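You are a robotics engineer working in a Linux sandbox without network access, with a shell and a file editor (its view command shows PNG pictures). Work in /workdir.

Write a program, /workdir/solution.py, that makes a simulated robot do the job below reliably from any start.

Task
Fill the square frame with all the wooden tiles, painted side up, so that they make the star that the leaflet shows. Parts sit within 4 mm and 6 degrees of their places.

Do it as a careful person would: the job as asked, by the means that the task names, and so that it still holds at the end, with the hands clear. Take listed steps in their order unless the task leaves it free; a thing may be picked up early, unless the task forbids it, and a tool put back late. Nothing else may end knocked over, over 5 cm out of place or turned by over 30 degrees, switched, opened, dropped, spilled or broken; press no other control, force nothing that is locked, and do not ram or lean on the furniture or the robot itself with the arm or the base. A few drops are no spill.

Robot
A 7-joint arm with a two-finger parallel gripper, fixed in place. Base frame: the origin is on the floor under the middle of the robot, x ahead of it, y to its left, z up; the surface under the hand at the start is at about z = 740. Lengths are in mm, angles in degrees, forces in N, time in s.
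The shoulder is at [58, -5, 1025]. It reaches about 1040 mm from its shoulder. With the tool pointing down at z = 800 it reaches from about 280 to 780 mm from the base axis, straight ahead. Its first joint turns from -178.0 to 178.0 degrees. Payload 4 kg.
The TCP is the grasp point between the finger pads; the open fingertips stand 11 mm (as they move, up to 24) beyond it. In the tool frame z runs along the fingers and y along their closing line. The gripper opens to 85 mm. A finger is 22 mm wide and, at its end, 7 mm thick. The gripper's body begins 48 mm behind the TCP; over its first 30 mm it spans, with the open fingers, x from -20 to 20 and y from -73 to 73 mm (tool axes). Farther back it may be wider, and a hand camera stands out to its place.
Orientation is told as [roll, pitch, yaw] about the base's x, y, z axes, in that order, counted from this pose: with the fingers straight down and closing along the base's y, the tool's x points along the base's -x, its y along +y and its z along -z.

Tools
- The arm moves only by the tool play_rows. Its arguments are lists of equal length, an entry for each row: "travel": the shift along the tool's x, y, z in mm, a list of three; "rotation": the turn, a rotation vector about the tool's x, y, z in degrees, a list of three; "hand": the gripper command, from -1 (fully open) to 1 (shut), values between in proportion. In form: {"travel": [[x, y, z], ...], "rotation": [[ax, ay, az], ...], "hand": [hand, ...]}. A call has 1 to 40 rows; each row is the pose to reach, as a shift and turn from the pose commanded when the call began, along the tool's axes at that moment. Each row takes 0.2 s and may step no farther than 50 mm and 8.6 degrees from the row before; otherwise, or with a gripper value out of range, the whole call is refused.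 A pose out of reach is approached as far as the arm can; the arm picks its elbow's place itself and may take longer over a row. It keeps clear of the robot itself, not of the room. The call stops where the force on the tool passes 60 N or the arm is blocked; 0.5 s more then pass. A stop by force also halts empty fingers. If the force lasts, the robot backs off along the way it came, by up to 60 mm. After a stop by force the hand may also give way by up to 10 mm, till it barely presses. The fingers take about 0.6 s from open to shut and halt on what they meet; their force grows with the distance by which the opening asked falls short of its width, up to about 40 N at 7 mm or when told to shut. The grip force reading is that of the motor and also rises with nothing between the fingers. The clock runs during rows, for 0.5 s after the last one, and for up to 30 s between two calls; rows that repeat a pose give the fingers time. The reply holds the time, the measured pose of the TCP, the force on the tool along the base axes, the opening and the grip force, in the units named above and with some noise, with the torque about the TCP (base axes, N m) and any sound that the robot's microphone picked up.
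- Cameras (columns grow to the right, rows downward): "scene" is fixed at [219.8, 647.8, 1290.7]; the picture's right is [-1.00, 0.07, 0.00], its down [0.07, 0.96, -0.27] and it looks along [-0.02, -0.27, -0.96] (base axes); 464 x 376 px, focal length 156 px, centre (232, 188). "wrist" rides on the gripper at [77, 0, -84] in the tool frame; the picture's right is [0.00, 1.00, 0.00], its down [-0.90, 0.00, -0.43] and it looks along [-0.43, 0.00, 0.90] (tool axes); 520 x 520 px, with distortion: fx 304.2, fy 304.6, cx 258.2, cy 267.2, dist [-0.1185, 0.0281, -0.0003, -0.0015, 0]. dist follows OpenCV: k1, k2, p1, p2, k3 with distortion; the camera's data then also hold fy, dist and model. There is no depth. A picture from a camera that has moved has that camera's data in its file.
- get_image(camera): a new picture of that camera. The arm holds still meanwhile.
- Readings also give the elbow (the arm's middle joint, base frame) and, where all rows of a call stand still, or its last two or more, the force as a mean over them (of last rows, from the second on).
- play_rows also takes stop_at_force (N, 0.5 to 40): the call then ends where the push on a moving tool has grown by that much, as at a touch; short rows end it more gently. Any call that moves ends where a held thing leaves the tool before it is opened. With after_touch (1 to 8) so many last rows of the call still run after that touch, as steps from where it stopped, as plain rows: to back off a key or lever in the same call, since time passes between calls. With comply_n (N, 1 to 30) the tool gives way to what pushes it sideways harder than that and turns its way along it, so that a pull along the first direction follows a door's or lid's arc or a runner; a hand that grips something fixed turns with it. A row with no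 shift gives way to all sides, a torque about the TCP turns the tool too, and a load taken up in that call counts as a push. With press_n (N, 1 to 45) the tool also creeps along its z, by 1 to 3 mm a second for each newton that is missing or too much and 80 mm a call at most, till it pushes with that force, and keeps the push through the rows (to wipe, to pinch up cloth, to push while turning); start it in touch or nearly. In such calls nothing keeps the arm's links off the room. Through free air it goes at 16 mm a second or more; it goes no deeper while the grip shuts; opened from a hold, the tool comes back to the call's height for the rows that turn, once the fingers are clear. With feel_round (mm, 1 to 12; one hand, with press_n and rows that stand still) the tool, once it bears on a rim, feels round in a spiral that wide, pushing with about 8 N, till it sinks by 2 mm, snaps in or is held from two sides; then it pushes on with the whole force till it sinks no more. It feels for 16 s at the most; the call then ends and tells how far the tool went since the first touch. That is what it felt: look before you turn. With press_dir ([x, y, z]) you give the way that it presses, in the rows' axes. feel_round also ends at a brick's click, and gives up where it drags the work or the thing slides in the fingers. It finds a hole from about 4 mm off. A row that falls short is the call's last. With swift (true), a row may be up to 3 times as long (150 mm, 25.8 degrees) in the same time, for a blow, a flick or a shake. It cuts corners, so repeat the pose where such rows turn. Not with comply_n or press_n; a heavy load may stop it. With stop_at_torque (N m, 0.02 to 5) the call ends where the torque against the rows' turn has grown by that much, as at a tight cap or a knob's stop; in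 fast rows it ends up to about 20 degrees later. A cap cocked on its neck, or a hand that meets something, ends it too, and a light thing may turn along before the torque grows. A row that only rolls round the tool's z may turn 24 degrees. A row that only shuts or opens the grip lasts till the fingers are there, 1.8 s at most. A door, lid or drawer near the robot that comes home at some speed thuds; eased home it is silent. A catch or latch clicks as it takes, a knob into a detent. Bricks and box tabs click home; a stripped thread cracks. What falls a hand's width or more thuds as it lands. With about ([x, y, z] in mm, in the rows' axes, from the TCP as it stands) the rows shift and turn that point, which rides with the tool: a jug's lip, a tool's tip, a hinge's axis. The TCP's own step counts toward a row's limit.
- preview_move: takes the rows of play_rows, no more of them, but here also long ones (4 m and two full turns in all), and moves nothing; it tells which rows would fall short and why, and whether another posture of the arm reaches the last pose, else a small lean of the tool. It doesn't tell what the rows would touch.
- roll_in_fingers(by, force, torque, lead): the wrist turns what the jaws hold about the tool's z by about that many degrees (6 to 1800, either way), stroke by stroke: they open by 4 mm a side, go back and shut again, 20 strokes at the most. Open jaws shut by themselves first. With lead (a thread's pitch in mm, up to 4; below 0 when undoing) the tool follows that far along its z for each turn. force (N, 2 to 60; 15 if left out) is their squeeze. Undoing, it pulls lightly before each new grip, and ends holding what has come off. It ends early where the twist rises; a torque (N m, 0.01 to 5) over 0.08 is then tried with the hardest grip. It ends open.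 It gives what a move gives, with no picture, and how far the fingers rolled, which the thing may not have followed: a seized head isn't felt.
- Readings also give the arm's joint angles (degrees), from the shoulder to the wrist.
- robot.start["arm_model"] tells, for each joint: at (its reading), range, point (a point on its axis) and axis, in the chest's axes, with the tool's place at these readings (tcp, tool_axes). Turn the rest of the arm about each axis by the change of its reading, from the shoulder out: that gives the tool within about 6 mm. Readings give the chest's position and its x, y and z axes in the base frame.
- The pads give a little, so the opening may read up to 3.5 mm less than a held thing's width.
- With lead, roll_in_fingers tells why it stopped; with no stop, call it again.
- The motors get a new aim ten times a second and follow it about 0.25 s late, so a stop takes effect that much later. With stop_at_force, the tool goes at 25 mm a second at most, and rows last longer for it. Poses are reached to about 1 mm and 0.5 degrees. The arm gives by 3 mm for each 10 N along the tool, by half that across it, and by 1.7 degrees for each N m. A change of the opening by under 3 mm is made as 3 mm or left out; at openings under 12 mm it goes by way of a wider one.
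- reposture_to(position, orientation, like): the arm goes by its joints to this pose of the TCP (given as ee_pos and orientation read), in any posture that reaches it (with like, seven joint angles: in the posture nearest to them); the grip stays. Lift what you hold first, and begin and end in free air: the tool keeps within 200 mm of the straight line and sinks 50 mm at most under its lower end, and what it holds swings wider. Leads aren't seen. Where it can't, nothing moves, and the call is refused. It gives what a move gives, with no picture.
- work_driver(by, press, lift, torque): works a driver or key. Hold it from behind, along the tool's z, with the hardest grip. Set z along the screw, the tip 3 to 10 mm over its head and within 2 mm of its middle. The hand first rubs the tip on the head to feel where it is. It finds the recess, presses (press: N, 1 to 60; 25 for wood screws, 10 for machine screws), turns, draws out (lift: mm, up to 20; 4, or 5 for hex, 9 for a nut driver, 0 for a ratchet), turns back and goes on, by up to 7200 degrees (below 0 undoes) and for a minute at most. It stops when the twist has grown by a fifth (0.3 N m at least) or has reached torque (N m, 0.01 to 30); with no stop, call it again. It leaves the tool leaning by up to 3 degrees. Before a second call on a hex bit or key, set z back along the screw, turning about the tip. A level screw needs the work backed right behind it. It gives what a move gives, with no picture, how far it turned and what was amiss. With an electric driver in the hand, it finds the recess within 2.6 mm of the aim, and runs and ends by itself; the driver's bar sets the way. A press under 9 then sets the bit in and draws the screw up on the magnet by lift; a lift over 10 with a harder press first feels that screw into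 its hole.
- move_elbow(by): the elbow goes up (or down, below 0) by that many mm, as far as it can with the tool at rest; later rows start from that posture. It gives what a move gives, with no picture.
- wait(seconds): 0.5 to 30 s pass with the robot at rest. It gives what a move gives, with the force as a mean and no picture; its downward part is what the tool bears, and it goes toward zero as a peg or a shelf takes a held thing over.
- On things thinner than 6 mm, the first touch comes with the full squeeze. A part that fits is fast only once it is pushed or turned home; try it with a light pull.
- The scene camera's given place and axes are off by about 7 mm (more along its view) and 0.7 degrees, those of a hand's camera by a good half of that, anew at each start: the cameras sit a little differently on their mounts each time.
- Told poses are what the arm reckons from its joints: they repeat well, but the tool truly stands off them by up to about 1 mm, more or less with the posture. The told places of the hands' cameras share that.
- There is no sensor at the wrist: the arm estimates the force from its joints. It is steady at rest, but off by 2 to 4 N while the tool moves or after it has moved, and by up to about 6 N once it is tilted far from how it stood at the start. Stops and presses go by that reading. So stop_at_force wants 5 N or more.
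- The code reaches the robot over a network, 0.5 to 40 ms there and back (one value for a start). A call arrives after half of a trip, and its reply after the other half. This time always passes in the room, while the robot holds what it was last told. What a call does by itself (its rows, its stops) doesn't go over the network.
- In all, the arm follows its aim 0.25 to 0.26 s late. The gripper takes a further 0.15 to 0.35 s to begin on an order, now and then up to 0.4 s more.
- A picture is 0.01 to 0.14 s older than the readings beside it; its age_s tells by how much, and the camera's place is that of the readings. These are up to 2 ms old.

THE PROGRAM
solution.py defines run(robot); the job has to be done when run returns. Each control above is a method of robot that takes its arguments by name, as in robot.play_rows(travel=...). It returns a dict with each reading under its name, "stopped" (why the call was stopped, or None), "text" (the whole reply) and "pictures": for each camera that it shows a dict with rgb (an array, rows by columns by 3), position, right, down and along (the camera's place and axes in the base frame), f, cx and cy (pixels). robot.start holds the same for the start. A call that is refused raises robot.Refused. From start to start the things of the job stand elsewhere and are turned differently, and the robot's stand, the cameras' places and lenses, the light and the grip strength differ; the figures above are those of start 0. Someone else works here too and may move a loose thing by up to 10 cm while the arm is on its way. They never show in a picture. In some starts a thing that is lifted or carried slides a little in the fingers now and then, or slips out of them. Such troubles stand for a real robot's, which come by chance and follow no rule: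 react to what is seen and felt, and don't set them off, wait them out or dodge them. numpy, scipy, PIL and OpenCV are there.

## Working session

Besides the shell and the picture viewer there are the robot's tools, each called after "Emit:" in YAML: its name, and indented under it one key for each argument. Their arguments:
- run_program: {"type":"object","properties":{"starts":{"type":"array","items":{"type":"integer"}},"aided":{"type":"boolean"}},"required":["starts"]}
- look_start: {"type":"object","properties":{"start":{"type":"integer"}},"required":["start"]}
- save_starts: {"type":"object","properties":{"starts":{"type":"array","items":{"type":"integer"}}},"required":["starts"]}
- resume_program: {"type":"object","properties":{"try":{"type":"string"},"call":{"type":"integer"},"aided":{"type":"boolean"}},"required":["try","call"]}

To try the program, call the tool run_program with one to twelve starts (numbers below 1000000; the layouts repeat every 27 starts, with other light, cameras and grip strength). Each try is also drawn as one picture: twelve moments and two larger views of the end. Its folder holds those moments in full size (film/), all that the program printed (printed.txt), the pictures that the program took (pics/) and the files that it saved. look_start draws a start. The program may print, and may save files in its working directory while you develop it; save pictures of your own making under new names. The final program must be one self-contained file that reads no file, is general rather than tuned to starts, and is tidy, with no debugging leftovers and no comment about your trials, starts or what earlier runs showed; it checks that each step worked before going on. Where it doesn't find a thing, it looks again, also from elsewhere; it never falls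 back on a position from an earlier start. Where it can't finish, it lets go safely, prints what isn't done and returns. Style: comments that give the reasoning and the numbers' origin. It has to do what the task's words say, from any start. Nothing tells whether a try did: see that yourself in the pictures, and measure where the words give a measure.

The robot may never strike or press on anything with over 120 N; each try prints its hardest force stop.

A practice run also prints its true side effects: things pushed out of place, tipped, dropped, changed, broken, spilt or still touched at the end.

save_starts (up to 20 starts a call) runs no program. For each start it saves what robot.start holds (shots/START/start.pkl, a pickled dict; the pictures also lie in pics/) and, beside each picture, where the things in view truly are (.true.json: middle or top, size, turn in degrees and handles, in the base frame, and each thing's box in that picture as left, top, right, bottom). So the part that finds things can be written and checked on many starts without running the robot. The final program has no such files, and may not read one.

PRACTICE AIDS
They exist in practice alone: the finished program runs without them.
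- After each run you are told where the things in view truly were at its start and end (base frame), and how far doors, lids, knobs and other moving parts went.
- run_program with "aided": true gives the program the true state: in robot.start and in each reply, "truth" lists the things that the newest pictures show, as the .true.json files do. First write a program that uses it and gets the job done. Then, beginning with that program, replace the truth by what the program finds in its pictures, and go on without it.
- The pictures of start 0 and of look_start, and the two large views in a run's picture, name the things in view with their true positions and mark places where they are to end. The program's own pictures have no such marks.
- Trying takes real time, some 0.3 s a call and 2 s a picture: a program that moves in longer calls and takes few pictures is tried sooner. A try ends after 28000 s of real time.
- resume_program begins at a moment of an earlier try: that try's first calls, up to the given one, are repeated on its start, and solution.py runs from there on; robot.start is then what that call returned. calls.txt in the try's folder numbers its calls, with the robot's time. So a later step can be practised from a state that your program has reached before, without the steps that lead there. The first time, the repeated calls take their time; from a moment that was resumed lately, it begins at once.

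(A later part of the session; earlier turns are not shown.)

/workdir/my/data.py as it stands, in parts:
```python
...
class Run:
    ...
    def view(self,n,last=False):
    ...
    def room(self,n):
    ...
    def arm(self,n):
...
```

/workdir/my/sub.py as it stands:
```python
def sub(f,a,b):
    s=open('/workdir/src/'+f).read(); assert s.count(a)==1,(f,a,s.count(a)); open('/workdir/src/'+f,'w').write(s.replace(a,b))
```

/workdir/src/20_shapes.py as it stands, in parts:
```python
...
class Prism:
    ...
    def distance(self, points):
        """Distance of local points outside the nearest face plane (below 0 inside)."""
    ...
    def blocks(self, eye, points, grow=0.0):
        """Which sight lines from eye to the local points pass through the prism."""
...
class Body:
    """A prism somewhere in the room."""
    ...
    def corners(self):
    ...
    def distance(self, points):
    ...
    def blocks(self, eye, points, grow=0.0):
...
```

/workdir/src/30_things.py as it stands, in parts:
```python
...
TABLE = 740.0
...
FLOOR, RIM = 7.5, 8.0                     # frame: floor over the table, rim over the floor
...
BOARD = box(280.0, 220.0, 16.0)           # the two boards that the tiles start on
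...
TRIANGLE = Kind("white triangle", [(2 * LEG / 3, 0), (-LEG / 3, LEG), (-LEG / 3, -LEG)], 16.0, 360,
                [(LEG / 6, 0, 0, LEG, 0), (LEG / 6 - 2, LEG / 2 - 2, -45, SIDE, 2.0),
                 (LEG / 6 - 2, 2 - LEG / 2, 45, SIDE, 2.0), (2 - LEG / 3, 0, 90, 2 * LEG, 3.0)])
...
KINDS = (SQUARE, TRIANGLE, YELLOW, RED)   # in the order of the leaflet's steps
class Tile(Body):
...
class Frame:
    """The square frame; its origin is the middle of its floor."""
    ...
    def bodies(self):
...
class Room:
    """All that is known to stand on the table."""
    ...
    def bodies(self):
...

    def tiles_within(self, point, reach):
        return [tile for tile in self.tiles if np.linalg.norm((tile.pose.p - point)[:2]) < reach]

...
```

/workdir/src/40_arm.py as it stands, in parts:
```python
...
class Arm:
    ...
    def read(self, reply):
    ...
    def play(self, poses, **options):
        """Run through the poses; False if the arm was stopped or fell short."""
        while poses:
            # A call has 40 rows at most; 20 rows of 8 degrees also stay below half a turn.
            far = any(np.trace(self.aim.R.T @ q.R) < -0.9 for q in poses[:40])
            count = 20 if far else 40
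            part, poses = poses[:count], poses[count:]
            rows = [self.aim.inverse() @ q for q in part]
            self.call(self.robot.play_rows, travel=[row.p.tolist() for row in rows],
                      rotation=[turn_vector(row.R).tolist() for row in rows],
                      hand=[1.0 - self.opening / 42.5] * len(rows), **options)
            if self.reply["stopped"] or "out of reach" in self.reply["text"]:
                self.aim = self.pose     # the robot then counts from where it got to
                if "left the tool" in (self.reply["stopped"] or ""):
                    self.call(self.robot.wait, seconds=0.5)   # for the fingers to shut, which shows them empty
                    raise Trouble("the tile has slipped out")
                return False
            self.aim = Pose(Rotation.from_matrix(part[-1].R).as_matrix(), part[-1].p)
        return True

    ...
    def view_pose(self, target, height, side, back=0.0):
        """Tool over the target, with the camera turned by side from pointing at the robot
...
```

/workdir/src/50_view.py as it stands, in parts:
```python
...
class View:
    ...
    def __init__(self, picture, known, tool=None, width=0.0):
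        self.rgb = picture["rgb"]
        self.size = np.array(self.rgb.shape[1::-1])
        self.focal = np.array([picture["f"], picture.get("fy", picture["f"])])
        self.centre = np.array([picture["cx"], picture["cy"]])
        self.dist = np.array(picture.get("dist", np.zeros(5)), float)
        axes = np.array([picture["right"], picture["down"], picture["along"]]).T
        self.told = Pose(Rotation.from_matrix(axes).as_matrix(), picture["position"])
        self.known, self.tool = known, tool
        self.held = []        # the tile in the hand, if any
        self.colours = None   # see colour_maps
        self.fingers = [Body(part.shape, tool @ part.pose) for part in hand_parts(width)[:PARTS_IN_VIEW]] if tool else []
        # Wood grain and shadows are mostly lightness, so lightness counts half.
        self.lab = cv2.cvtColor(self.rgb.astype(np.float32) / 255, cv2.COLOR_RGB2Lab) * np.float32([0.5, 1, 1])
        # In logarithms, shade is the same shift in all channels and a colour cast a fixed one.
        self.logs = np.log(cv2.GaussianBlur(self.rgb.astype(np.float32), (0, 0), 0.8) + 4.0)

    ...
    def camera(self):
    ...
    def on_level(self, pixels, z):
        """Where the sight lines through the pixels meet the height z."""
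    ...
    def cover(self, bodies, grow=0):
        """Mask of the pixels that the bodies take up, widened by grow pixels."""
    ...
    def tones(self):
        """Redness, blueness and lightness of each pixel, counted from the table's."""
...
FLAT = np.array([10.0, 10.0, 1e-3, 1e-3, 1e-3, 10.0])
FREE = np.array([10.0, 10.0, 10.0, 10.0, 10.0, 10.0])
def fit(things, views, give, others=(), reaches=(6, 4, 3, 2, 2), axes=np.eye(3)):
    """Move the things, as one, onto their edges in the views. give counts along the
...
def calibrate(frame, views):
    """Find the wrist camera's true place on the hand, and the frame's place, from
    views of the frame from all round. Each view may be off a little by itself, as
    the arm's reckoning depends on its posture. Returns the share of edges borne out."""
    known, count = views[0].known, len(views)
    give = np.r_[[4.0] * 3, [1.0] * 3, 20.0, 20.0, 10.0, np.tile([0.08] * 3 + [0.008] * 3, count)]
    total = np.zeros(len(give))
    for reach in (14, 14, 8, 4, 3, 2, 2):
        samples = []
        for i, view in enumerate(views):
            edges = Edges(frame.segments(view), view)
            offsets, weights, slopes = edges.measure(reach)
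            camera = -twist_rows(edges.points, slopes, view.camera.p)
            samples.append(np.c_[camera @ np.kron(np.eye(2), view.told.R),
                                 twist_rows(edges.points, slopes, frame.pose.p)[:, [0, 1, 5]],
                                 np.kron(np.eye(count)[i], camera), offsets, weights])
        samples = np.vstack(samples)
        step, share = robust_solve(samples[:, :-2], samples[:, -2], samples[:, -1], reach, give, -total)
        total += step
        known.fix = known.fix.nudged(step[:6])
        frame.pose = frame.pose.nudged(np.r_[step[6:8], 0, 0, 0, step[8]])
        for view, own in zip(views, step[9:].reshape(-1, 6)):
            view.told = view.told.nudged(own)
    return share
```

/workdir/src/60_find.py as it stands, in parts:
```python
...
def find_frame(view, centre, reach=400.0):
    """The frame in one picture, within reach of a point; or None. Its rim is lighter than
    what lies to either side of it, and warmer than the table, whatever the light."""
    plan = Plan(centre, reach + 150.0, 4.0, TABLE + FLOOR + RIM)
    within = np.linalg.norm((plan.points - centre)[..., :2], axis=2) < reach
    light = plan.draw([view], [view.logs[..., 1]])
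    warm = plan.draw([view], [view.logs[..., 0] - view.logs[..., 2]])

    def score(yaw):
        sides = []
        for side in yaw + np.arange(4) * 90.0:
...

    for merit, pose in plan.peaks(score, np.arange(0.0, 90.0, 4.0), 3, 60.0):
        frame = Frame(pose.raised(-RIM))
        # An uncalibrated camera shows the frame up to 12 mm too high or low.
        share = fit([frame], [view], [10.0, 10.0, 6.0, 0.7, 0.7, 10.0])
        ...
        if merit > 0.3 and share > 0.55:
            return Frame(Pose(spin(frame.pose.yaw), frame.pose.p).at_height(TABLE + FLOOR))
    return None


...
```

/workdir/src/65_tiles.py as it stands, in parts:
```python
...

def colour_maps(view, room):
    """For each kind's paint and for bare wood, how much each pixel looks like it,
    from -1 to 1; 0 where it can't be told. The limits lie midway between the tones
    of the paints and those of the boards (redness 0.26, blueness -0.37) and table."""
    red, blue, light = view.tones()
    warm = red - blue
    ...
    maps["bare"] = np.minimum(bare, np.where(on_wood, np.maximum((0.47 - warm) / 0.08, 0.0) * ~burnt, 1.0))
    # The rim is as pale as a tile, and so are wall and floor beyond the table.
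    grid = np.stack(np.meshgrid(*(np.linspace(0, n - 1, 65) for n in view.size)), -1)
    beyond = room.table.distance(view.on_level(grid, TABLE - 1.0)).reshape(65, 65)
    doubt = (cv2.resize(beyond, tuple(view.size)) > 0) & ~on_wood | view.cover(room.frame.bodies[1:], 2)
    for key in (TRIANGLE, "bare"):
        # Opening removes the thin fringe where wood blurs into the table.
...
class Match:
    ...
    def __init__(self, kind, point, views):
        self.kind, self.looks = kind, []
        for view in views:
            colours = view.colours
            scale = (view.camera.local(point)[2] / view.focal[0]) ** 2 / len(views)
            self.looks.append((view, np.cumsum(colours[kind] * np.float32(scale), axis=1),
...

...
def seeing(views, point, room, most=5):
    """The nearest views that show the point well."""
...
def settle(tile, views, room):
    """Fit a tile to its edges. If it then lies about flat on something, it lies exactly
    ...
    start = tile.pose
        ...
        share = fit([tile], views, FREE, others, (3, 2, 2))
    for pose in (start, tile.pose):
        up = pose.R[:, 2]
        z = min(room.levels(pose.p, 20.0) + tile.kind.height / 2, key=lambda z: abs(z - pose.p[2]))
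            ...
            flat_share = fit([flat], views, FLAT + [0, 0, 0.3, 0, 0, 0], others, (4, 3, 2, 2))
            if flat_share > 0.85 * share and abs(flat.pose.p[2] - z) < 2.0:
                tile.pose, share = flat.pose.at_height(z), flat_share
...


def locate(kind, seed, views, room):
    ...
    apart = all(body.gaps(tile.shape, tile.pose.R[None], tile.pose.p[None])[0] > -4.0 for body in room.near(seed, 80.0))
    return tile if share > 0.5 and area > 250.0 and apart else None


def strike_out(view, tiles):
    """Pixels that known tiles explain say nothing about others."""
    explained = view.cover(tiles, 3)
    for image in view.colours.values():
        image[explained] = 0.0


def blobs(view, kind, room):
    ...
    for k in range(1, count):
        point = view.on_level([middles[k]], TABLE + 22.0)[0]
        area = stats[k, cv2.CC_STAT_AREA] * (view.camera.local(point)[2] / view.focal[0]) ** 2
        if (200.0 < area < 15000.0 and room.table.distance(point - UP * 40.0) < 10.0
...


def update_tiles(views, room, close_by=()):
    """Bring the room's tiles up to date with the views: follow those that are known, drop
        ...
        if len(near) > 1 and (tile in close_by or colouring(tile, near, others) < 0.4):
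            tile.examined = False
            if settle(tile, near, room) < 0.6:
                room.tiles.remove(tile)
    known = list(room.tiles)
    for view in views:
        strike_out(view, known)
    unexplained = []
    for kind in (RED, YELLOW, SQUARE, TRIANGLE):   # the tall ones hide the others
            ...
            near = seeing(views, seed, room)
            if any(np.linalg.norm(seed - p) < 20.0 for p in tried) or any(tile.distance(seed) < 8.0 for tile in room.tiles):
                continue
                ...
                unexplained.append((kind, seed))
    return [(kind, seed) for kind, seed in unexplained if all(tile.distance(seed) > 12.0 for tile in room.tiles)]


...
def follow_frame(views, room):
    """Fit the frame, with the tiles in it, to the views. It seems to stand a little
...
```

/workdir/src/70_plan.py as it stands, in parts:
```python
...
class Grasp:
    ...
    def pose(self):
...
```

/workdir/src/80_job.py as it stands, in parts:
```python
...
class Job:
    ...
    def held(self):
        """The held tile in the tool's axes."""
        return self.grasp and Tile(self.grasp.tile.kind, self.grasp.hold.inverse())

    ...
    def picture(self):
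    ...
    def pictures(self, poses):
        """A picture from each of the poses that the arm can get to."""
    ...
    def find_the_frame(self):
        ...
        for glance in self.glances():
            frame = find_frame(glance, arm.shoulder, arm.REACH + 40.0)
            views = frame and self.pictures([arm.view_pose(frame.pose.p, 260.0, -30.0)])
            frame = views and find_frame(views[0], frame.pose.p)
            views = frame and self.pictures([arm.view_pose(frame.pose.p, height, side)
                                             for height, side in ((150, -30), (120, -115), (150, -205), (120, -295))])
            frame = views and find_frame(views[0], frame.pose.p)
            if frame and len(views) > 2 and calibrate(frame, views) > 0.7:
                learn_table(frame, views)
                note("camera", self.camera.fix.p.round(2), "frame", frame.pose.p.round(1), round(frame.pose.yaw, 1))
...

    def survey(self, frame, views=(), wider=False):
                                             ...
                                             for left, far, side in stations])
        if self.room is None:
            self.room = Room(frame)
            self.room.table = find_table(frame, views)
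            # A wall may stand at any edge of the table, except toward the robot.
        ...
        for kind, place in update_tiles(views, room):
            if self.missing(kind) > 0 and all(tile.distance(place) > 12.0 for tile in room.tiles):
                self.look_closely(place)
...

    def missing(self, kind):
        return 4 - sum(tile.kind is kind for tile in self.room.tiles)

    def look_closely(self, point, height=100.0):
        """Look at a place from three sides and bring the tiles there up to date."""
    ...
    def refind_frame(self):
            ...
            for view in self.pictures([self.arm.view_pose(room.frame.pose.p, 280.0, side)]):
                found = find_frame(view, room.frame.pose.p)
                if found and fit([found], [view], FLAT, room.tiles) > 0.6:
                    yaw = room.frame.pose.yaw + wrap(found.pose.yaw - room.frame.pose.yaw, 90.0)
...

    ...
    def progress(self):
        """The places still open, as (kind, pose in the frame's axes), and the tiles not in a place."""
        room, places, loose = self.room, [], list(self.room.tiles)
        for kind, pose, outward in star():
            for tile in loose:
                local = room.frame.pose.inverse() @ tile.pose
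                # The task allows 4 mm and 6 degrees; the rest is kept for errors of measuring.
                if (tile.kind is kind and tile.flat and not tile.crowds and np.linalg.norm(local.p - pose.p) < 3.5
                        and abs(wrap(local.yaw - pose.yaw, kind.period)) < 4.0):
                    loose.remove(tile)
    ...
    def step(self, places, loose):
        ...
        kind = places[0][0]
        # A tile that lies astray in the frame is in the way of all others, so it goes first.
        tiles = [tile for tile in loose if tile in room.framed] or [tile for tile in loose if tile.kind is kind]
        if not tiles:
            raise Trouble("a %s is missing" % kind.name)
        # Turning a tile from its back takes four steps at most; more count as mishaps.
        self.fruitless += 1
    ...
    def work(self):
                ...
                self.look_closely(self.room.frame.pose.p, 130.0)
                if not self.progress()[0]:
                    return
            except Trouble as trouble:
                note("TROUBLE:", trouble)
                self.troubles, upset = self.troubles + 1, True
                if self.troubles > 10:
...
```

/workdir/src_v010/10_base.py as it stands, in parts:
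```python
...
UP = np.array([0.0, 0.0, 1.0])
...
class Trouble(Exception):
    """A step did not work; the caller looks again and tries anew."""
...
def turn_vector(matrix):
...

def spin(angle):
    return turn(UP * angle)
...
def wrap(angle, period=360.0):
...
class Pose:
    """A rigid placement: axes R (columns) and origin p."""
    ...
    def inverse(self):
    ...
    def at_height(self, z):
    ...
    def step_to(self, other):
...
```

View /workdir/my/a.png

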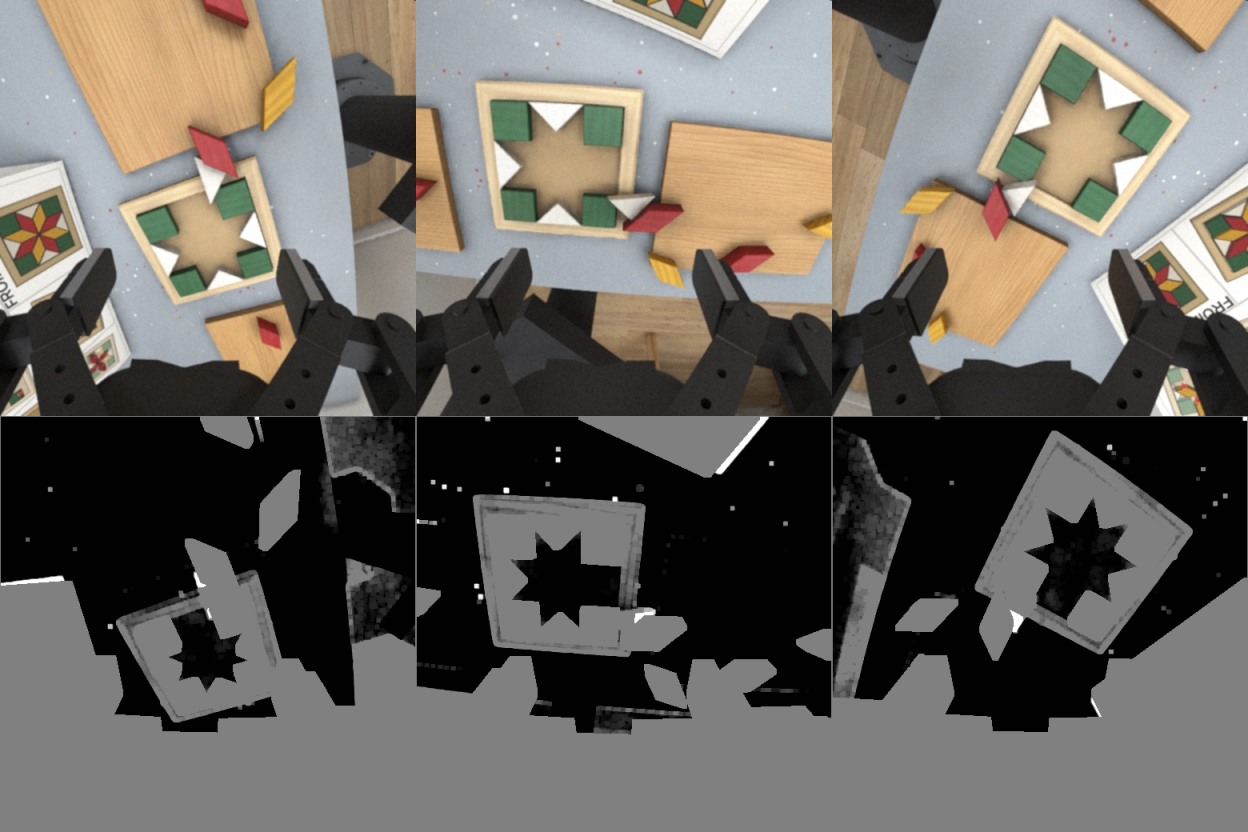

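```bash
cd /workdir && cat > /tmp/e1.py <<'E'
exec(open('/workdir/my/sub.py').read())
# orthonormal
sub('10_base.py','''def spin(angle):''','''def orthonormal(matrix):
    """The nearest true rotation; rounding errors grow where poses are built on each other."""
    return Rotation.from_matrix(matrix).as_matrix()


def spin(angle):''')
sub('40_arm.py','Pose(Rotation.from_matrix(part[-1].R).as_matrix(), part[-1].p)','Pose(orthonormal(part[-1].R), part[-1].p)')
sub('50_view.py','Pose(Rotation.from_matrix(axes).as_matrix(), picture["position"])','Pose(orthonormal(axes), picture["position"])')
sub('80_job.py','''        return self.grasp and Tile(self.grasp.tile.kind, self.grasp.hold.inverse())''','''        hold = self.grasp and self.grasp.hold
        return hold and Tile(self.grasp.tile.kind, Pose(orthonormal(hold.R), hold.p).inverse())''')
# missing
sub('30_things.py','''    def tiles_within(self, point, reach):''','''    def missing(self, kind):
        return 4 - sum(tile.kind is kind for tile in self.tiles)

    def tiles_within(self, point, reach):''')
sub('80_job.py','''    def missing(self, kind):
        return 4 - sum(tile.kind is kind for tile in self.room.tiles)

''','')
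s=open('/workdir/src/80_job.py').read().replace('self.missing(','self.room.missing('); open('/workdir/src/80_job.py','w').write(s)
E
python3 /tmp/e1.py; cat > /tmp/t2.py <<'E'
exec(open('/workdir/my/data.py').read())
import os
for d in sorted(glob.glob('/workdir/runs/019*')+glob.glob('/workdir/runs/022*')):
    r=Run(os.path.basename(d))
    ns=[n for n in r.pics if 'room' in r.calls[n-1][2].get('snap',{})]
    if not ns: continue
    out=[]
    for n in ns[-3:]:
        v=r.view(n); room=r.room(n); red,blue,light=v.tones(); warm=red-blue
        rim=v.cover(room.frame.bodies[1:])&~v.cover(room.tiles+v.fingers,3); rim=cv2.erode(np.uint8(rim),np.ones((3,3)))>0
        tri=cv2.erode(np.uint8(v.cover([t for t in room.framed if t.kind is TRIANGLE])&~v.cover([t for t in room.tiles if t.kind is not TRIANGLE]+v.fingers,3)),np.ones((5,5)))>0
        if rim.any() and tri.any(): out.append('%s %s'%(np.percentile(warm[rim],[2,50,98]),np.percentile(warm[tri],[20,50,80])))
    print(os.path.basename(d),*out,sep=' | ')
E
python3 /tmp/t2.py
```

```text
019_start200 | [0.2  0.38 0.46] [0.02 0.09 0.11] | [0.2  0.36 0.42] [0.01 0.06 0.09] | [0.17 0.35 0.42] [-0.07  0.01  0.06]
019_start202 | [0.19 0.38 0.47] [0.05 0.11 0.13] | [0.22 0.37 0.45] [0.09 0.11 0.13] | [0.19 0.39 0.44] [0.01 0.02 0.14]
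019_start214 | [0.23 0.4  0.48] [0.11 0.12 0.13] | [0.25 0.39 0.45] [0.11 0.12 0.13] | [0.22 0.39 0.44] [0.1  0.12 0.13]
019_start215 | [0.19 0.38 0.47] [0.08 0.1  0.13] | [0.21 0.36 0.43] [0.09 0.11 0.12] | [0.22 0.38 0.42] [0.06 0.09 0.13]
019_start221 | [0.2  0.39 0.48] [0.08 0.11 0.13] | [0.25 0.38 0.44] [0.1  0.11 0.12] | [0.21 0.39 0.43] [0.08 0.11 0.13]
019_start85 | [0.04 0.19 0.44] [0.04 0.04 0.04] | [0.05 0.16 0.3 ] [0.04 0.04 0.04] | [0.08 0.2  0.36] [0.04 0.04 0.04]
022_start201 | [0.2  0.4  0.48] [0.1  0.12 0.13] | [0.21 0.4  0.49] [0.12 0.12 0.13] | [0.28 0.39 0.46] [0.11 0.12 0.13]
022_start203 | [0.24 0.38 0.46] [0.07 0.09 0.11] | [0.25 0.38 0.45] [0.08 0.1  0.11] | [0.24 0.38 0.45] [0.07 0.09 0.1 ]
022_start206 | [0.34 0.39 0.51] [0.15 0.33 0.36] | [0.36 0.4  0.5 ] [0.37 0.38 0.39] | [0.01 0.38 0.45] [0.11 0.12 0.13]
022_start207 | [0.33 0.42 0.5 ] [0.28 0.42 0.45]
022_start208 | [0.24 0.4  0.44] [0.11 0.12 0.13] | [0.24 0.39 0.45] [0.11 0.13 0.14] | [0.23 0.41 0.5 ] [0.11 0.13 0.14]
022_start209 | [0.22 0.38 0.45] [0.09 0.1  0.11] | [0.25 0.38 0.44] [0.06 0.09 0.11] | [0.24 0.38 0.44] [0.08 0.11 0.12]
022_start216 | [0.17 0.4  0.48] [0.12 0.13 0.13] | [0.19 0.4  0.45] [0.12 0.13 0.14] | [0.2  0.4  0.45] [0.13 0.13 0.14]
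022_start222 | [0.14 0.41 0.47] [0.11 0.12 0.14] | [0.22 0.39 0.45] [0.11 0.12 0.13] | [0.14 0.39 0.45] [0.11 0.12 0.13]
022_start223 | [0.21 0.34 0.42] [0.05 0.05 0.06] | [0.21 0.34 0.44] [0.05 0.06 0.07] | [0.16 0.34 0.44] [0.05 0.05 0.06]
022_start224 | [0.02 0.37 0.58] [0.09 0.1  0.29] | [0.1  0.38 0.44] [0.09 0.1  0.17]
022_start225 | [0.21 0.39 0.46] [0.05 0.11 0.12] | [0.25 0.38 0.45] [0.09 0.11 0.12] | [0.29 0.39 0.45] [0.06 0.11 0.12]
```

```bash
cd /workdir && cat > /tmp/e2.py <<'E'
exec(open('/workdir/my/sub.py').read())
sub('60_find.py','''    """The frame in one picture, within reach of a point; or None. Its rim is lighter than
    what lies to either side of it, and warmer than the table, whatever the light."""''','''    """Where the frame seems to stand in one picture, within reach of a point; or None. Its rim is
    lighter than what lies to either side of it, and warmer than the table, whatever the light."""''')
sub('60_find.py','''        # An uncalibrated camera shows the frame up to 12 mm too high or low.''','''        # An uncalibrated camera may show the frame some 10 mm too high or low.''')
sub('60_find.py','''            return Frame(Pose(spin(frame.pose.yaw), frame.pose.p).at_height(TABLE + FLOOR))
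    return None
''','''            return Pose(spin(frame.pose.yaw), frame.pose.p)
    return None


def measure_frame(centre, views):
    """The frame near a point, from views from all round, which calibrate their camera; or None.
    A camera that sits off its told place shows the frame off by as much. That gives a first
    answer, near enough for the edge fit not to mistake one edge of the rim for the other."""
    known, floor = views[0].known, UP * (TABLE + FLOOR)
    known.fix = Pose()
    seen = [(view, pose) for view in views if (pose := find_frame(view, centre, 60.0))]
    if len(seen) < 3:
        return None
    rows = np.vstack([np.c_[np.eye(3)[:, :2], -view.told.R] for view, _ in seen])
    answer = np.linalg.lstsq(rows, np.concatenate([pose.p - floor for _, pose in seen]), rcond=None)[0]
    frame, known.fix = Frame(Pose(seen[0][1].R, floor + np.r_[answer[:2], 0.0])), Pose(p=answer[2:])
    note("first", answer.round(1))
    return frame if calibrate(frame, views) > 0.7 else None
''')
sub('50_view.py','for reach in (14, 14, 8, 4, 3, 2, 2):','for reach in (8, 8, 4, 3, 2, 2):')
sub('80_job.py','''            frame = find_frame(glance, arm.shoulder, arm.REACH + 40.0)
            views = frame and self.pictures([arm.view_pose(frame.pose.p, 260.0, -30.0)])
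            frame = views and find_frame(views[0], frame.pose.p)
            views = frame and self.pictures([arm.view_pose(frame.pose.p, height, side)
                                             for height, side in ((150, -30), (120, -115), (150, -205), (120, -295))])
            frame = views and find_frame(views[0], frame.pose.p)
            if frame and len(views) > 2 and calibrate(frame, views) > 0.7:
''','''            seen = find_frame(glance, arm.shoulder, arm.REACH + 40.0)
            views = seen and self.pictures([arm.view_pose(seen.p, 260.0, -30.0)])
            seen = views and find_frame(views[0], seen.p)
            views = seen and self.pictures([arm.view_pose(seen.at_height(TABLE + FLOOR).p, height, side)
                                            for height, side in ((150, -30), (120, -115), (150, -205), (120, -295))])
            frame = views and measure_frame(seen.p, views)
            if frame:
''')
sub('80_job.py','''                found = find_frame(view, room.frame.pose.p)
                if found and''','''                seen = find_frame(view, room.frame.pose.p)
                found = seen and Frame(seen.at_height(TABLE + FLOOR))
                if found and''')
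# tiles on top of others or on the rim
sub('30_things.py','''    def tiles_within(self, point, reach):''','''    def explains(self, kind, point):
        """Is a patch of this kind's colour at the point likely to be part of a known tile?"""
        return any(tile.distance(point) < 10.0 for tile in self.tiles if tile.kind is kind or self.missing(kind) <= 0)

    def tiles_within(self, point, reach):''')
sub('65_tiles.py','def colour_maps(view, room):','def colour_maps(view, room, sought=()):')
sub('65_tiles.py','''    of the paints and those of the boards (redness 0.26, blueness -0.37) and table."""''','''    of the paints and those of the boards (redness 0.26, blueness -0.37) and table.
    A kind that is sought is allowed for in less likely places, too."""''')
sub('65_tiles.py','''    # The rim is as pale as a tile, and so are wall and floor beyond the table.
''','''    # The rim is as pale as a tile, and so are wall and floor beyond the table.
    rim = view.cover(room.frame.bodies[1:], 2)
    if TRIANGLE in sought and rim.any():
        rim &= warm > np.median(warm[rim]) / 2   # white paint (0.11) is less than half as warm as the rim (0.38)
''')
sub('65_tiles.py','''> 0) & ~on_wood | view.cover(room.frame.bodies[1:], 2)''','''> 0) & ~on_wood | rim''')
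sub('65_tiles.py','''def strike_out(view, tiles):
    """Pixels that known tiles explain say nothing about others."""
    explained = view.cover(tiles, 3)
    for image in view.colours.values():
        image[explained] = 0.0
''','''def strike_out(view, tiles, sought=()):
    """Pixels that known tiles explain say nothing about others, unless they
    plainly have the paint of another kind that is sought: it may lie on top."""
    explained = view.cover(tiles, 3)
    for key, image in view.colours.items():
        on_top = key in sought and (image > 0.8) & ~view.cover([tile for tile in tiles if tile.kind is key], 3)
        image[explained & np.logical_not(on_top)] = 0.0
''')
sub('65_tiles.py','''        point = view.on_level([middles[k]], TABLE + 22.0)[0]
''','''        # A tile's middle is about this high on a board; higher where it hides a known tile.
        point = view.on_level([middles[k]], TABLE + 22.0)
        tops = [tile.corners[:, 2].max() + 6.0 for tile in room.tiles if tile.blocks(view.camera.p, point)[0]]
        point = view.on_level([middles[k]], max(tops))[0] if tops else point[0]
''')
sub('65_tiles.py','''    for view in views:
        view.colours = colour_maps(view, room)
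    for tile in list(room.tiles):''','''    sought = [kind for kind in KINDS if room.missing(kind) > 0]
    for view in views:
        view.colours = colour_maps(view, room, sought)
    for tile in list(room.tiles):''')
sub('65_tiles.py','''    known = list(room.tiles)
    for view in views:
        strike_out(view, known)
''','''    for view in views:
        strike_out(view, room.tiles, sought)
''')
sub('65_tiles.py','''for p in tried) or any(tile.distance(seed) < 8.0 for tile in room.tiles):''','''for p in tried) or room.explains(kind, seed):''')
sub('65_tiles.py','''if all(tile.distance(seed) > 12.0 for tile in room.tiles)]''','''if not room.explains(kind, seed)]''')
sub('80_job.py','''            if self.room.missing(kind) > 0 and all(tile.distance(place) > 12.0 for tile in room.tiles):''','''            if room.missing(kind) > 0 and not room.explains(kind, place):''')
sub('65_tiles.py','''    return tile if share > 0.5 and area > 250.0 and apart else None''','''    # Where little of its colour can be told, its edges have to be all the clearer.
    return tile if apart and (share > 0.5 and area > 250.0 or share > 0.8 and area > 100.0) else None''')
E
python3 /tmp/e2.py; cat > /tmp/k2.py <<'E'
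exec(open('/workdir/my/data.py').read())
import os
note=lambda *w: print('   ',*w) if w[0]=='first' else None
for d in sorted(glob.glob('/workdir/runs/019*')+glob.glob('/workdir/runs/022*')):
    r=Run(os.path.basename(d))
    v=r.view(r.pics[1]); r.cam.fix=Pose(); c=v.on_level([[260,330]],747)[0]
    seen=find_frame(v,c)
    V=[r.view(n) for n in r.pics[2:6]]
    t=time.time(); f=measure_frame(seen.p,V)
    print(os.path.basename(d),f and f.pose.p,r.cam.fix.p,turn_vector(r.cam.fix.R),'%.1f'%(time.time()-t), f and fit([Frame(f.pose)],V,FLAT/100,(),(2,)))
E
python3 /tmp/k2.py
```

```text
    first [424.3 536.5   1.    1.5  -0.4]
019_start200 [424.36 536.56 747.5 ] [ 3.27  0.05 -0.54] [-0.34 -0.53 -0.2 ] 4.8 0.9964513839602555
    first [301.2 496.1  -0.7  -1.7   0.3]
019_start202 [300.73 496.59 747.5 ] [-0.99  1.32  1.09] [0.64 0.06 0.22] 4.9 0.9963662790697675
    first [323.7 441.2   1.5   0.    0.9]
019_start214 [323.7  441.18 747.5 ] [ 1.24 -1.97  0.65] [-0.49  0.08 -0.14] 4.8 0.9964639321074965
    first [352.3 535.5  -2.6   3.3   6.1]
019_start215 [352.28 535.55 747.5 ] [-2.15  1.17  5.84] [-0.55 -0.1  -0.09] 4.9 0.99568345323741
    first [324.3 503.4  -0.3   2.3   1.3]
019_start221 [324.35 503.32 747.5 ] [0.56 2.65 1.3 ] [ 0.09 -0.24  0.09] 4.7 0.9963583394027676
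    first [422.7 465.2   3.    1.7   4.7]
019_start85 [422.72 465.31 747.5 ] [3.09 1.09 4.65] [-0.15 -0.03  0.05] 4.7 0.9789177793394237
    first [457.6 429.3  -2.7   0.8  -1.4]
022_start201 [457.61 429.28 747.5 ] [-2.43 -0.81 -1.51] [-0.39 -0.08  0.08] 4.9 0.9902029391182645
    first [351.9 394.9  -0.4   2.4  -1.6]
022_start203 [351.84 394.88 747.5 ] [-1.34  1.34 -1.73] [-0.25  0.23 -0.02] 4.7 0.9957476966690291
    first [352.7 465.1   1.6  -0.3  -7. ]
022_start206 [352.77 465.07 747.5 ] [ 2.09 -2.23 -7.15] [-0.46 -0.09 -0.13] 5.0 0.9871336669049321
    first [329.2 469.4  -3.3   0.1   6.6]
022_start207 [329.2  469.46 747.5 ] [-4.42  0.92  6.73] [ 0.21  0.28 -0.01] 5.0 0.9964260185847034
    first [436.7 469.5  -5.8   2.8  -3.1]
022_start208 [436.73 469.55 747.5 ] [-3.42  2.54 -3.15] [-0.08 -0.5  -0.49] 5.4 0.996395097332372
    first [357.3 539.2   0.1   1.3   0.9]
022_start209 [357.31 539.22 747.5 ] [-0.25  1.92  0.92] [0.14 0.07 0.21] 5.0 0.9949604031677466
    first [318.5 500.8  -2.1  -1.4  -4.5]
022_start216 [318.6  500.85 747.5 ] [-0.61 -1.84 -4.53] [-0.1  -0.31 -0.36] 4.9 0.9963741841914431
    first [463.7 440.8   2.9  -1.7 -13.6]
022_start219 [463.74 440.8  747.5 ] [  2.75  -2.   -13.64] [-0.08  0.03  0.1 ] 5.5 0.9964912280701754
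    first [458.  429.1  -1.   -1.9  -5. ]
022_start222 [457.99 429.02 747.5 ] [-0.25 -2.95 -5.04] [-0.24 -0.17 -0.26] 5.1 0.9958041958041958
    first [455.7 433.2   2.1   3.4  -3.4]
022_start223 [455.7  433.22 747.5 ] [ 2.5   2.05 -3.54] [-0.33 -0.07 -0.14] 5.1 0.99644128113879
    first [434.  372.6   4.9   3.8  -6. ]
022_start224 [433.9  372.62 747.5 ] [ 5.84  2.61 -6.07] [-0.27 -0.17 -0.56] 5.1 0.9887876664330764
    first [291.1 430.9   2.2  -0.6   3.4]
022_start225 [291.14 430.84 747.5 ] [2.39 0.35 3.48] [ 0.23 -0.03 -0.15] 5.5 0.9963583394027676
```

```bash
cd /workdir && cat > /tmp/k3.py <<'E'
exec(open('/workdir/my/data.py').read())
import os
note=lambda *w: None
for d in sorted(glob.glob('/workdir/runs/022*')):
    r=Run(os.path.basename(d))
    if '219' in d: continue
    v=r.view(r.pics[1]); r.cam.fix=Pose(); c=v.on_level([[260,330]],747)[0]
    seen=find_frame(v,c)
    V=[r.view(n) for n in r.pics[2:16]]
    room=r.room(r.pics[17])
    f=measure_frame(seen.p,V[:4])
    def rep():
        b=['%.2f'%fit([Body(BOARD,b.pose)],V,FLAT,reaches=(8,4,2,2)) for b in room.boards]
        ts=[]
        for t in room.tiles:
            near=seeing(V,t.pose.p,room)
            if len(near)>1: ts.append(fit([Tile(t.kind,t.pose)],near,FREE,[]))
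        return '%s %s yaw %.2f boards %s tiles %.2f'%(r.cam.fix.p,turn_vector(r.cam.fix.R),f.pose.yaw,b,np.mean(ts))
    print(os.path.basename(d),rep())
    s=calibrate(f,V)
    print('        %.2f'%s,rep())
E
python3 /tmp/k3.py
```

```text
022_start201 [-2.43 -0.81 -1.51] [-0.39 -0.08  0.08] yaw 44.97 boards ['0.72', '0.62'] tiles 0.97
        0.98 [-2.75 -0.12 -1.3 ] [-0.25  0.01  0.04] yaw 45.03 boards ['0.75', '0.60'] tiles 0.97
022_start203 [-1.34  1.34 -1.73] [-0.25  0.23 -0.02] yaw 45.14 boards ['0.75', '0.66'] tiles 0.90
        0.99 [-1.48  1.53 -1.71] [-0.22  0.25  0.12] yaw 45.01 boards ['0.77', '0.66'] tiles 0.90
022_start206 [ 2.09 -2.23 -7.15] [-0.46 -0.09 -0.13] yaw 45.12 boards ['0.70', '0.76'] tiles 0.93
        0.97 [ 1.73 -2.02 -7.11] [-0.42 -0.03  0.03] yaw 44.99 boards ['0.75', '0.75'] tiles 0.94
022_start207 [-4.42  0.92  6.73] [ 0.21  0.28 -0.01] yaw 47.13 boards ['0.75', '0.70'] tiles 0.93
        0.99 [-4.51  1.22  6.79] [ 0.27  0.32 -0.04] yaw 47.16 boards ['0.74', '0.70'] tiles 0.94
022_start208 [-3.42  2.54 -3.15] [-0.08 -0.5  -0.49] yaw 39.91 boards ['0.72', '0.72'] tiles 0.95
        0.99 [-3.44  2.9  -3.14] [ 0.   -0.51 -0.36] yaw 39.78 boards ['0.76', '0.75'] tiles 0.94
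022_start209 [-0.25  1.92  0.92] [0.14 0.07 0.21] yaw 47.46 boards ['0.77', '0.75'] tiles 0.94
        0.99 [-0.38  2.17  0.98] [0.2  0.11 0.06] yaw 47.61 boards ['0.77', '0.77'] tiles 0.94
022_start216 [-0.61 -1.84 -4.53] [-0.1  -0.31 -0.36] yaw 44.82 boards ['0.81', '0.74'] tiles 0.96
        0.99 [-0.89 -1.47 -4.63] [-0.02 -0.23 -0.4 ] yaw 44.89 boards ['0.81', '0.77'] tiles 0.96
022_start222 [-0.25 -2.95 -5.04] [-0.24 -0.17 -0.26] yaw 45.21 boards ['0.63', '0.68'] tiles 0.95
        0.99 [-0.17 -2.55 -5.09] [-0.18 -0.2  -0.04] yaw 44.98 boards ['0.66', '0.69'] tiles 0.96
022_start223 [ 2.5   2.05 -3.54] [-0.33 -0.07 -0.14] yaw 39.37 boards ['0.70', '0.70'] tiles 0.93
        0.99 [ 2.11  2.03 -3.56] [-0.34  0.03 -0.12] yaw 39.38 boards ['0.73', '0.71'] tiles 0.94
022_start224 [ 5.84  2.61 -6.07] [-0.27 -0.17 -0.56] yaw 46.43 boards ['0.63'] tiles 0.84
        0.98 [ 6.39  2.73 -6.01] [-0.26 -0.33 -0.19] yaw 46.02 boards ['0.75'] tiles 0.93
022_start225 [2.39 0.35 3.48] [ 0.23 -0.03 -0.15] yaw 39.86 boards ['0.70', '0.76'] tiles 0.89
        0.99 [1.98 0.32 3.45] [ 0.21  0.07 -0.17] yaw 39.90 boards ['0.69', '0.77'] tiles 0.90
```

```bash
cd /workdir && for s in 206 207 203; do echo == $s; grep -n "frame share" runs/022_start$s/log.txt | sed -n 30,38p | cut -c1-120; grep -n "lay red" runs/022_start$s/log.txt | head -5| cut -c1-60; done
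```

```text
== 206
206:[339 645] frame share 0.88 0.81 [ 0.1  -0.53 -0.17 -0.   -0.    0.02]
218:[348 661] frame share 0.87 0.96 [0.1  0.17 0.18 0.   0.   0.06]
220:[354 675] frame share 0.87 0.97 [-0.   -0.06 -0.08 -0.    0.   -0.01]
229:[360 688] frame share 0.81 0.90 [ 0.07 -0.07 -0.22 -0.   -0.   -0.06]
178:[305 585] lay red diamond least 0.3 lift 0.8 err [-0.03 
191:[320 613] lay red diamond least 0.8 lift 0.8 err [-0.14 
205:[335 640] lay red diamond least 0.2 lift 0.8 err [-0.33 
219:[350 670] lay red diamond least 0.4 lift 2.0 err [-0.25 
== 207
192:[312 598] frame share 0.90 0.96 [-0.12  0.28  0.11 -0.    0.   -0.02]
205:[321 614] frame share 0.80 0.93 [ 0.15 -0.84 -0.16  0.    0.   -0.03]
207:[327 628] frame share 0.85 0.96 [-0.02  0.24  0.17  0.    0.    0.03]
216:[333 640] frame share 0.83 0.88 [-0.22  0.1  -0.27  0.    0.    0.02]
219:[339 654] frame share 0.83 0.92 [-0.52  0.23 -0.06 -0.    0.    0.06]
165:[278 538] lay red diamond least 0.2 lift 0.8 err [-0.04 
178:[293 564] lay red diamond least 0.8 lift 1.2 err [-0.31 
191:[308 592] lay red diamond least 0.9 lift 0.8 err [ 0.3  
206:[323 624] lay red diamond least 1.0 lift 0.4 err [ 0.47 
== 203
189:[301 591] frame share 0.88 0.96 [ 0.56 -0.48 -0.01 -0.    0.   -0.12]
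202:[310 607] frame share 0.83 0.96 [ 0.34  0.33  0.08  0.   -0.    0.09]
204:[316 620] frame share 0.81 0.96 [-0.18  0.2   0.01 -0.    0.   -0.04]
213:[322 632] frame share 0.81 0.88 [-0.32 -0.27 -0.26 -0.   -0.   -0.06]
215:[328 645] frame share 0.83 0.93 [ 0.01  0.14  0.24 -0.    0.   -0.06]
216:[334 656] frame share 0.84 0.90 [ 0.03 -0.1  -0.12 -0.    0.    0.11]
218:[340 669] frame share 0.82 0.95 [ 0.11 -0.05 -0.05 -0.   -0.   -0.07]
230:[370 725] frame share 0.79 0.93 [-0.5   0.12  0.14  0.   -0.    0.31]
232:[376 736] frame share 0.85 0.96 [ 0.04  0.02 -0.05 -0.   -0.    0.04]
162:[266 526] lay red diamond least 0.8 lift 0.8 err [ 0.1  
175:[282 558] lay red diamond least 0.4 lift 0.4 err [ 0.16 
188:[297 586] lay red diamond least -0.2 lift 0.8 err [-0.  
203:[312 615] lay red diamond least -0.1 lift 1.2 err [ 0.35
241:[393 771] lay red diamond least 0.7 lift 1.2 err [ 0.52 
```

```bash
cd /workdir && cat > /tmp/t3.py <<'E'
exec(open('/workdir/my/data.py').read())
note=lambda *w: None
def align(view, room):
    frame = Frame(room.frame.pose)
    sh=fit([frame], [view], [1.0,1.0,0.5,0.05,0.05,0.3], room.tiles, (3,2,2))
    print('  align %.2f'%sh, room.frame.pose.step_to(frame.pose))
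    if sh> 0.6:
        view.told = room.frame.pose @ frame.pose.inverse() @ view.told
for name,end in (('022_start206',360),('022_start207',333),('022_start203',322)):
  for al in (0,1):
    r=Run(name); ns=[n for n in r.pics if n<=end][-3:]
    V=[r.view(n) for n in ns]; room=r.room(ns[-1])
    follow_frame(V,room)
    if al:
        for v in V: align(v,room)
    for v in V: v.colours=colour_maps(v,room)
    print(name,ns,al)
    out=[]
    for tile in room.tiles:
        others=[b for b in room.near(tile.pose.p,80.) if b is not tile]
        a=Tile(tile.kind,tile.pose); oth=others
        s=fit([a],V,FREE,oth)
        b=Tile(tile.kind,tile.pose); s2=fit([b],V,FLAT+[0,0,.3,0,0,0],oth,(4,3,2,2))
        out.append('%s %.2f/%.2f t%.1f z%.1f'%(tile.kind.name[0],s,s2,a.tilt,a.pose.p[2]-tile.pose.p[2]))
    print(*out,sep=' | ')
E
python3 /tmp/t3.py
```

```text
022_start206 [356, 358, 360] 0
g 0.73/0.72 t2.6 z-0.1 | g 0.76/0.67 t4.4 z2.2 | g 0.86/0.87 t0.1 z0.0 | g 0.70/0.88 t1.6 z-0.2 | w 0.86/0.89 t2.7 z-0.0 | w 0.92/0.93 t1.6 z0.6 | w 0.85/0.87 t4.8 z1.3 | w 0.92/0.92 t2.2 z0.4 | y 0.93/0.94 t3.1 z0.8 | y 0.92/0.85 t1.8 z-0.2 | y 0.93/0.78 t2.5 z0.7 | y 0.91/0.89 t4.2 z0.8 | r 0.75/0.83 t1.4 z-0.1 | r 0.91/0.91 t0.8 z-0.5 | r 0.85/0.85 t0.8 z-0.5 | r 0.91/0.90 t0.7 z0.1
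  align 0.88 [-0.02 -0.24  0.32 -0.02 -0.01  0.11]
  align 0.87 [ 0.24  0.39  0.1  -0.01  0.02  0.04]
  align 0.97 [-0.   -0.06  0.31  0.02  0.01  0.04]
022_start206 [356, 358, 360] 1
g 0.73/0.61 t3.2 z0.2 | g 0.76/0.72 t4.6 z2.1 | g 0.84/0.85 t0.9 z0.4 | g 0.84/0.87 t0.7 z-0.5 | w 0.89/0.86 t2.5 z0.3 | w 0.94/0.90 t2.5 z0.9 | w 0.87/0.87 t3.2 z0.5 | w 0.92/0.91 t1.8 z0.1 | y 0.94/0.91 t2.8 z0.7 | y 0.92/0.88 t3.1 z0.3 | y 0.91/0.88 t2.5 z0.8 | y 0.93/0.89 t2.2 z0.7 | r 0.78/0.81 t0.7 z-0.4 | r 0.92/0.91 t0.9 z-0.2 | r 0.86/0.85 t0.8 z-0.1 | r 0.91/0.91 t0.6 z-0.2
022_start207 [329, 331, 333] 0
g 0.79/0.81 t2.3 z-0.5 | g 0.68/0.72 t1.9 z-0.0 | g 0.62/0.60 t5.4 z2.5 | g 0.73/0.88 t1.7 z-0.0 | w 0.89/0.86 t9.9 z1.7 | w 0.92/0.92 t1.4 z0.4 | w 0.72/0.75 t3.6 z2.3 | w 0.88/0.88 t0.1 z1.0 | y 0.95/0.93 t2.6 z0.4 | y 0.94/0.93 t2.1 z0.1 | y 0.96/0.83 t2.8 z0.6 | y 0.91/0.91 t3.9 z0.9 | r 0.89/0.87 t0.6 z-0.5 | r 0.81/0.82 t0.7 z-0.5 | r 0.72/0.73 t1.8 z-0.1 | r 0.89/0.90 t0.4 z-0.1
  align 0.89 [ 0.16 -0.15  0.44  0.03  0.03  0.02]
  align 0.87 [-0.03  0.31  0.11 -0.    0.01  0.04]
  align 0.85 [-0.16 -0.26  0.23  0.01 -0.01  0.02]
022_start207 [329, 331, 333] 1
g 0.66/0.79 t0.4 z-0.6 | g 0.72/0.72 t1.7 z-0.1 | g 0.59/0.60 t5.3 z1.2 | g 0.90/0.87 t1.2 z0.2 | w 0.84/0.88 t2.2 z0.5 | w 0.92/0.92 t0.7 z0.6 | w 0.74/0.76 t0.7 z-2.0 | w 0.92/0.91 t0.2 z0.8 | y 0.94/0.85 t2.7 z0.5 | y 0.94/0.91 t2.0 z0.4 | y 0.96/0.85 t2.3 z0.9 | y 0.94/0.94 t2.7 z0.8 | r 0.88/0.89 t0.8 z-0.1 | r 0.84/0.84 t0.5 z-0.2 | r 0.75/0.71 t1.6 z0.0 | r 0.90/0.90 t0.5 z-0.1
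022_start203 [318, 320, 322] 0
g 0.71/0.63 t1.6 z0.1 | g 0.71/0.68 t1.1 z-0.2 | g 0.95/0.95 t0.5 z-0.0 | g 0.74/0.59 t10.3 z3.0 | w 0.90/0.87 t1.3 z0.6 | w 0.90/0.90 t1.0 z0.2 | w 0.86/0.85 t7.6 z1.5 | w 0.91/0.91 t3.7 z1.1 | y 0.91/0.86 t1.7 z0.5 | y 0.86/0.86 t1.2 z0.6 | y 0.95/0.84 t2.9 z0.6 | y 0.94/0.89 t3.5 z0.7 | r 0.85/0.86 t1.8 z-0.6 | r 0.90/0.78 t0.2 z-0.6 | r 0.86/0.87 t0.4 z-0.2 | r 0.80/0.83 t1.3 z0.1
  align 0.94 [ 0.21 -0.27  0.36  0.02  0.02  0.13]
  align 0.92 [ 0.21  0.33  0.18 -0.01  0.02  0.1 ]
  align 0.82 [ 0.01 -0.02  0.14 -0.01 -0.    0.07]
022_start203 [318, 320, 322] 1
g 0.69/0.67 t0.6 z0.4 | g 0.67/0.66 t1.1 z0.3 | g 0.95/0.95 t0.5 z0.2 | g 0.69/0.56 t8.9 z2.6 | w 0.88/0.87 t0.5 z0.8 | w 0.90/0.90 t0.5 z0.3 | w 0.86/0.84 t6.1 z1.4 | w 0.88/0.90 t1.1 z0.6 | y 0.95/0.92 t3.2 z0.6 | y 0.87/0.88 t1.7 z0.7 | y 0.95/0.82 t2.9 z0.8 | y 0.94/0.87 t3.2 z0.7 | r 0.85/0.86 t1.4 z-0.3 | r 0.83/0.81 t1.1 z-0.3 | r 0.87/0.89 t0.3 z-0.1 | r 0.81/0.82 t1.2 z0.1
```

```bash
cd /workdir && cat > /tmp/e3.py <<'E'
exec(open('/workdir/my/sub.py').read())
sub('65_tiles.py','''    for pose in (start, tile.pose):
        up = pose.R[:, 2]''','''    # The free fit is always a little better, the more so where neighbours hide many edges.
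    for pose, enough in ((start, 0.72), (tile.pose, 0.85)):
        up = pose.R[:, 2]''')
sub('65_tiles.py','if flat_share > 0.85 * share and','if flat_share > enough * share and')
sub('65_tiles.py','''            tile.examined = False
            if settle(tile, near, room) < 0.6:
                room.tiles.remove(tile)''','''            tile.examined, before = False, tile.pose
            share = settle(tile, near, room)
            # It takes less to believe that a tile has stayed than that it has moved.
            if share < (0.45 if np.abs(before.step_to(tile.pose)).max() < 2.0 else 0.6):
                room.tiles.remove(tile)''')
sub('80_job.py','''        """The places still open, as (kind, pose in the frame's axes), and the tiles not in a place."""''','''        """The places still open, as (kind, pose in the frame's axes), and the tiles not in a place.
        A tile next to the open place of a lower one has to come out again, to make way for the fingers."""''')
sub('80_job.py','''            for tile in loose:
                local = room.frame.pose.inverse() @ tile.pose
                # The task allows 4 mm and 6 degrees; the rest is kept for errors of measuring.
                if (tile.kind is kind and tile.flat and not tile.crowds and np.linalg.norm(local.p - pose.p) < 3.5
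                        and abs(wrap(local.yaw - pose.yaw, kind.period)) < 4.0):''','''            in_the_way = any(lower.height < kind.height and np.linalg.norm(place.p - pose.p) < 50.0
                             for lower, place in places)
            for tile in loose:
                local = room.frame.pose.inverse() @ tile.pose
                # The task allows 4 mm and 6 degrees; the rest is kept for errors of measuring.
                if (tile.kind is kind and not tile.crowds and not in_the_way and np.linalg.norm(local.p - pose.p) < 3.5
                        and np.hypot(tile.tilt, wrap(local.yaw - pose.yaw, kind.period)) < 4.5):''')
sub('80_job.py','''        # A tile that lies astray in the frame is in the way of all others, so it goes first.
        tiles = [tile for tile in loose if tile in room.framed] or [tile for tile in loose if tile.kind is kind]
        if not tiles:
            raise Trouble("a %s is missing" % kind.name)
''','''        tiles = [tile for tile in loose if tile.kind is kind]
        if not tiles:
            raise Trouble("a %s is missing" % kind.name)
        # A tile that lies astray in the frame is in the way of all others, so it goes first.
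        tiles = [tile for tile in loose if tile in room.framed] or tiles
''')
sub('80_job.py','''                if not self.progress()[0]:
                    return
''','''                if not self.progress()[0]:
                    return
                for tile in self.room.tiles:
                    tile.examined = False   # one look is too little to take a laid tile out for
''')
sub('80_job.py','''        if self.room is None:
            self.room = Room(frame)''','''        if self.room is None:
            calibrate(frame, views)   # only views from well aside show how the camera is turned about the fingers
            self.room = Room(frame)''')
E
python3 /tmp/e3.py; ./build.sh dev; cat my/harness.py
```

```text
2067 solution.py


# ======== development harness
import pickle, time, traceback, copy
_LOG, _CALLS, _STATE, _PICS = [], [], {}, {}
def note(*words):
    with np.printoptions(precision=2, suppress=True, linewidth=200):
        _LOG.append("[%d %.0f] " % (len(_CALLS), _STATE.get('t', 0)) + " ".join(str(w) for w in words))
class _Spy:
    def __init__(self, robot):
        self._r, self.start, self.Refused = robot, robot.start, robot.Refused
    def __getattr__(self, name):
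        def call(**kw):
            r = getattr(self._r, name)(**kw)
            c = {k: v for k, v in r.items() if k != 'pictures'}
            c['pictures'] = {k: {a: b for a, b in v.items() if a != 'rgb'} for k, v in (r.get('pictures') or {}).items()}
            if name == 'get_image' and _STATE.get('job'): c['snap'] = _snap(_STATE['job'])
            if name == 'get_image': _PICS[len(_CALLS) + 1] = cv2.imencode('.png', list(r['pictures'].values())[0]['rgb'], [cv2.IMWRITE_PNG_COMPRESSION, 1])[1]
            _CALLS.append((name, kw, c)); _STATE['t'] = r.get('t', _STATE.get('t', 0))
            return r
        return call
def _snap(job):
    P = lambda q: (q.R.copy(), q.p.copy())
    r, g = job.room, job.grasp
    d = dict(fix=P(job.camera.fix), table=job.camera.table.copy(), tool=P(job.arm.pose), aim=P(job.arm.aim), width=job.arm.width, joints=job.arm.joints, opening=job.arm.opening)
    if r:
        d['room'] = dict(frame=P(r.frame.pose), table=r.table.shape.outline, bounds=r.bounds.shape.outline, boards=[P(b.pose) for b in r.boards],
                         leaflet=r.leaflet and P(r.leaflet.pose), tiles=[(KINDS.index(t.kind), P(t.pose)) for t in r.tiles])
    if g:
        d['grasp'] = (KINDS.index(g.tile.kind), P(g.hold), g.width, g.opening)
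    return d
_init = Job.__init__
def _job_init(self, robot):
    _init(self, robot); _STATE['job'] = self
Job.__init__ = _job_init
_run = run
def run(robot):
    t0 = time.process_time()
    try:
        _run(_Spy(robot))
    except Exception:
        note(traceback.format_exc()); print(traceback.format_exc()[-600:])
    n = [l for l in _LOG if 'TROUBLE' in l]
    print('t', _STATE.get('t'), 'cpu %.0f' % (time.process_time() - t0), 'troubles', len(n), '|'.join(l.replace('TROUBLE: ', '') for l in n)[:400])
    open('log.txt', 'w').write('\n'.join(_LOG) + '\n')
    pickle.dump(({k: v for k, v in robot.start.items() if k != 'pictures'}, _CALLS), open('calls.pkl', 'wb'))
    ks = sorted(_PICS)
    for i in range(0, len(ks), 20): pickle.dump({k: _PICS[k] for k in ks[i:i + 20]}, open('pics%02d.pkl' % (i // 20), 'wb'))
```

```bash
cd /workdir && cat > /tmp/t1.py <<'E'
exec(open('/workdir/my/data.py').read())
r=Run('022_start224'); ns=[n for n in r.pics if 298<n<=304]; print(ns)
V=[r.view(n) for n in ns]; room=r.room(ns[-1])
print(update_tiles(V,room,room.tiles_within(np.array([491,271,762.]),110)),[room.missing(k) for k in KINDS])
E
python3 /tmp/t1.py
```

```text
[300, 302, 304]
tile? white triangle [478. 279. 762.] 3 share 0.96 area 911 [478.1 276.2 764.4] 20
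[(<__main__.Kind object at 0x7fa2cca225d0>, array([699.99, 361.72, 762.  ]))] [0, 0, 0, 0]
```

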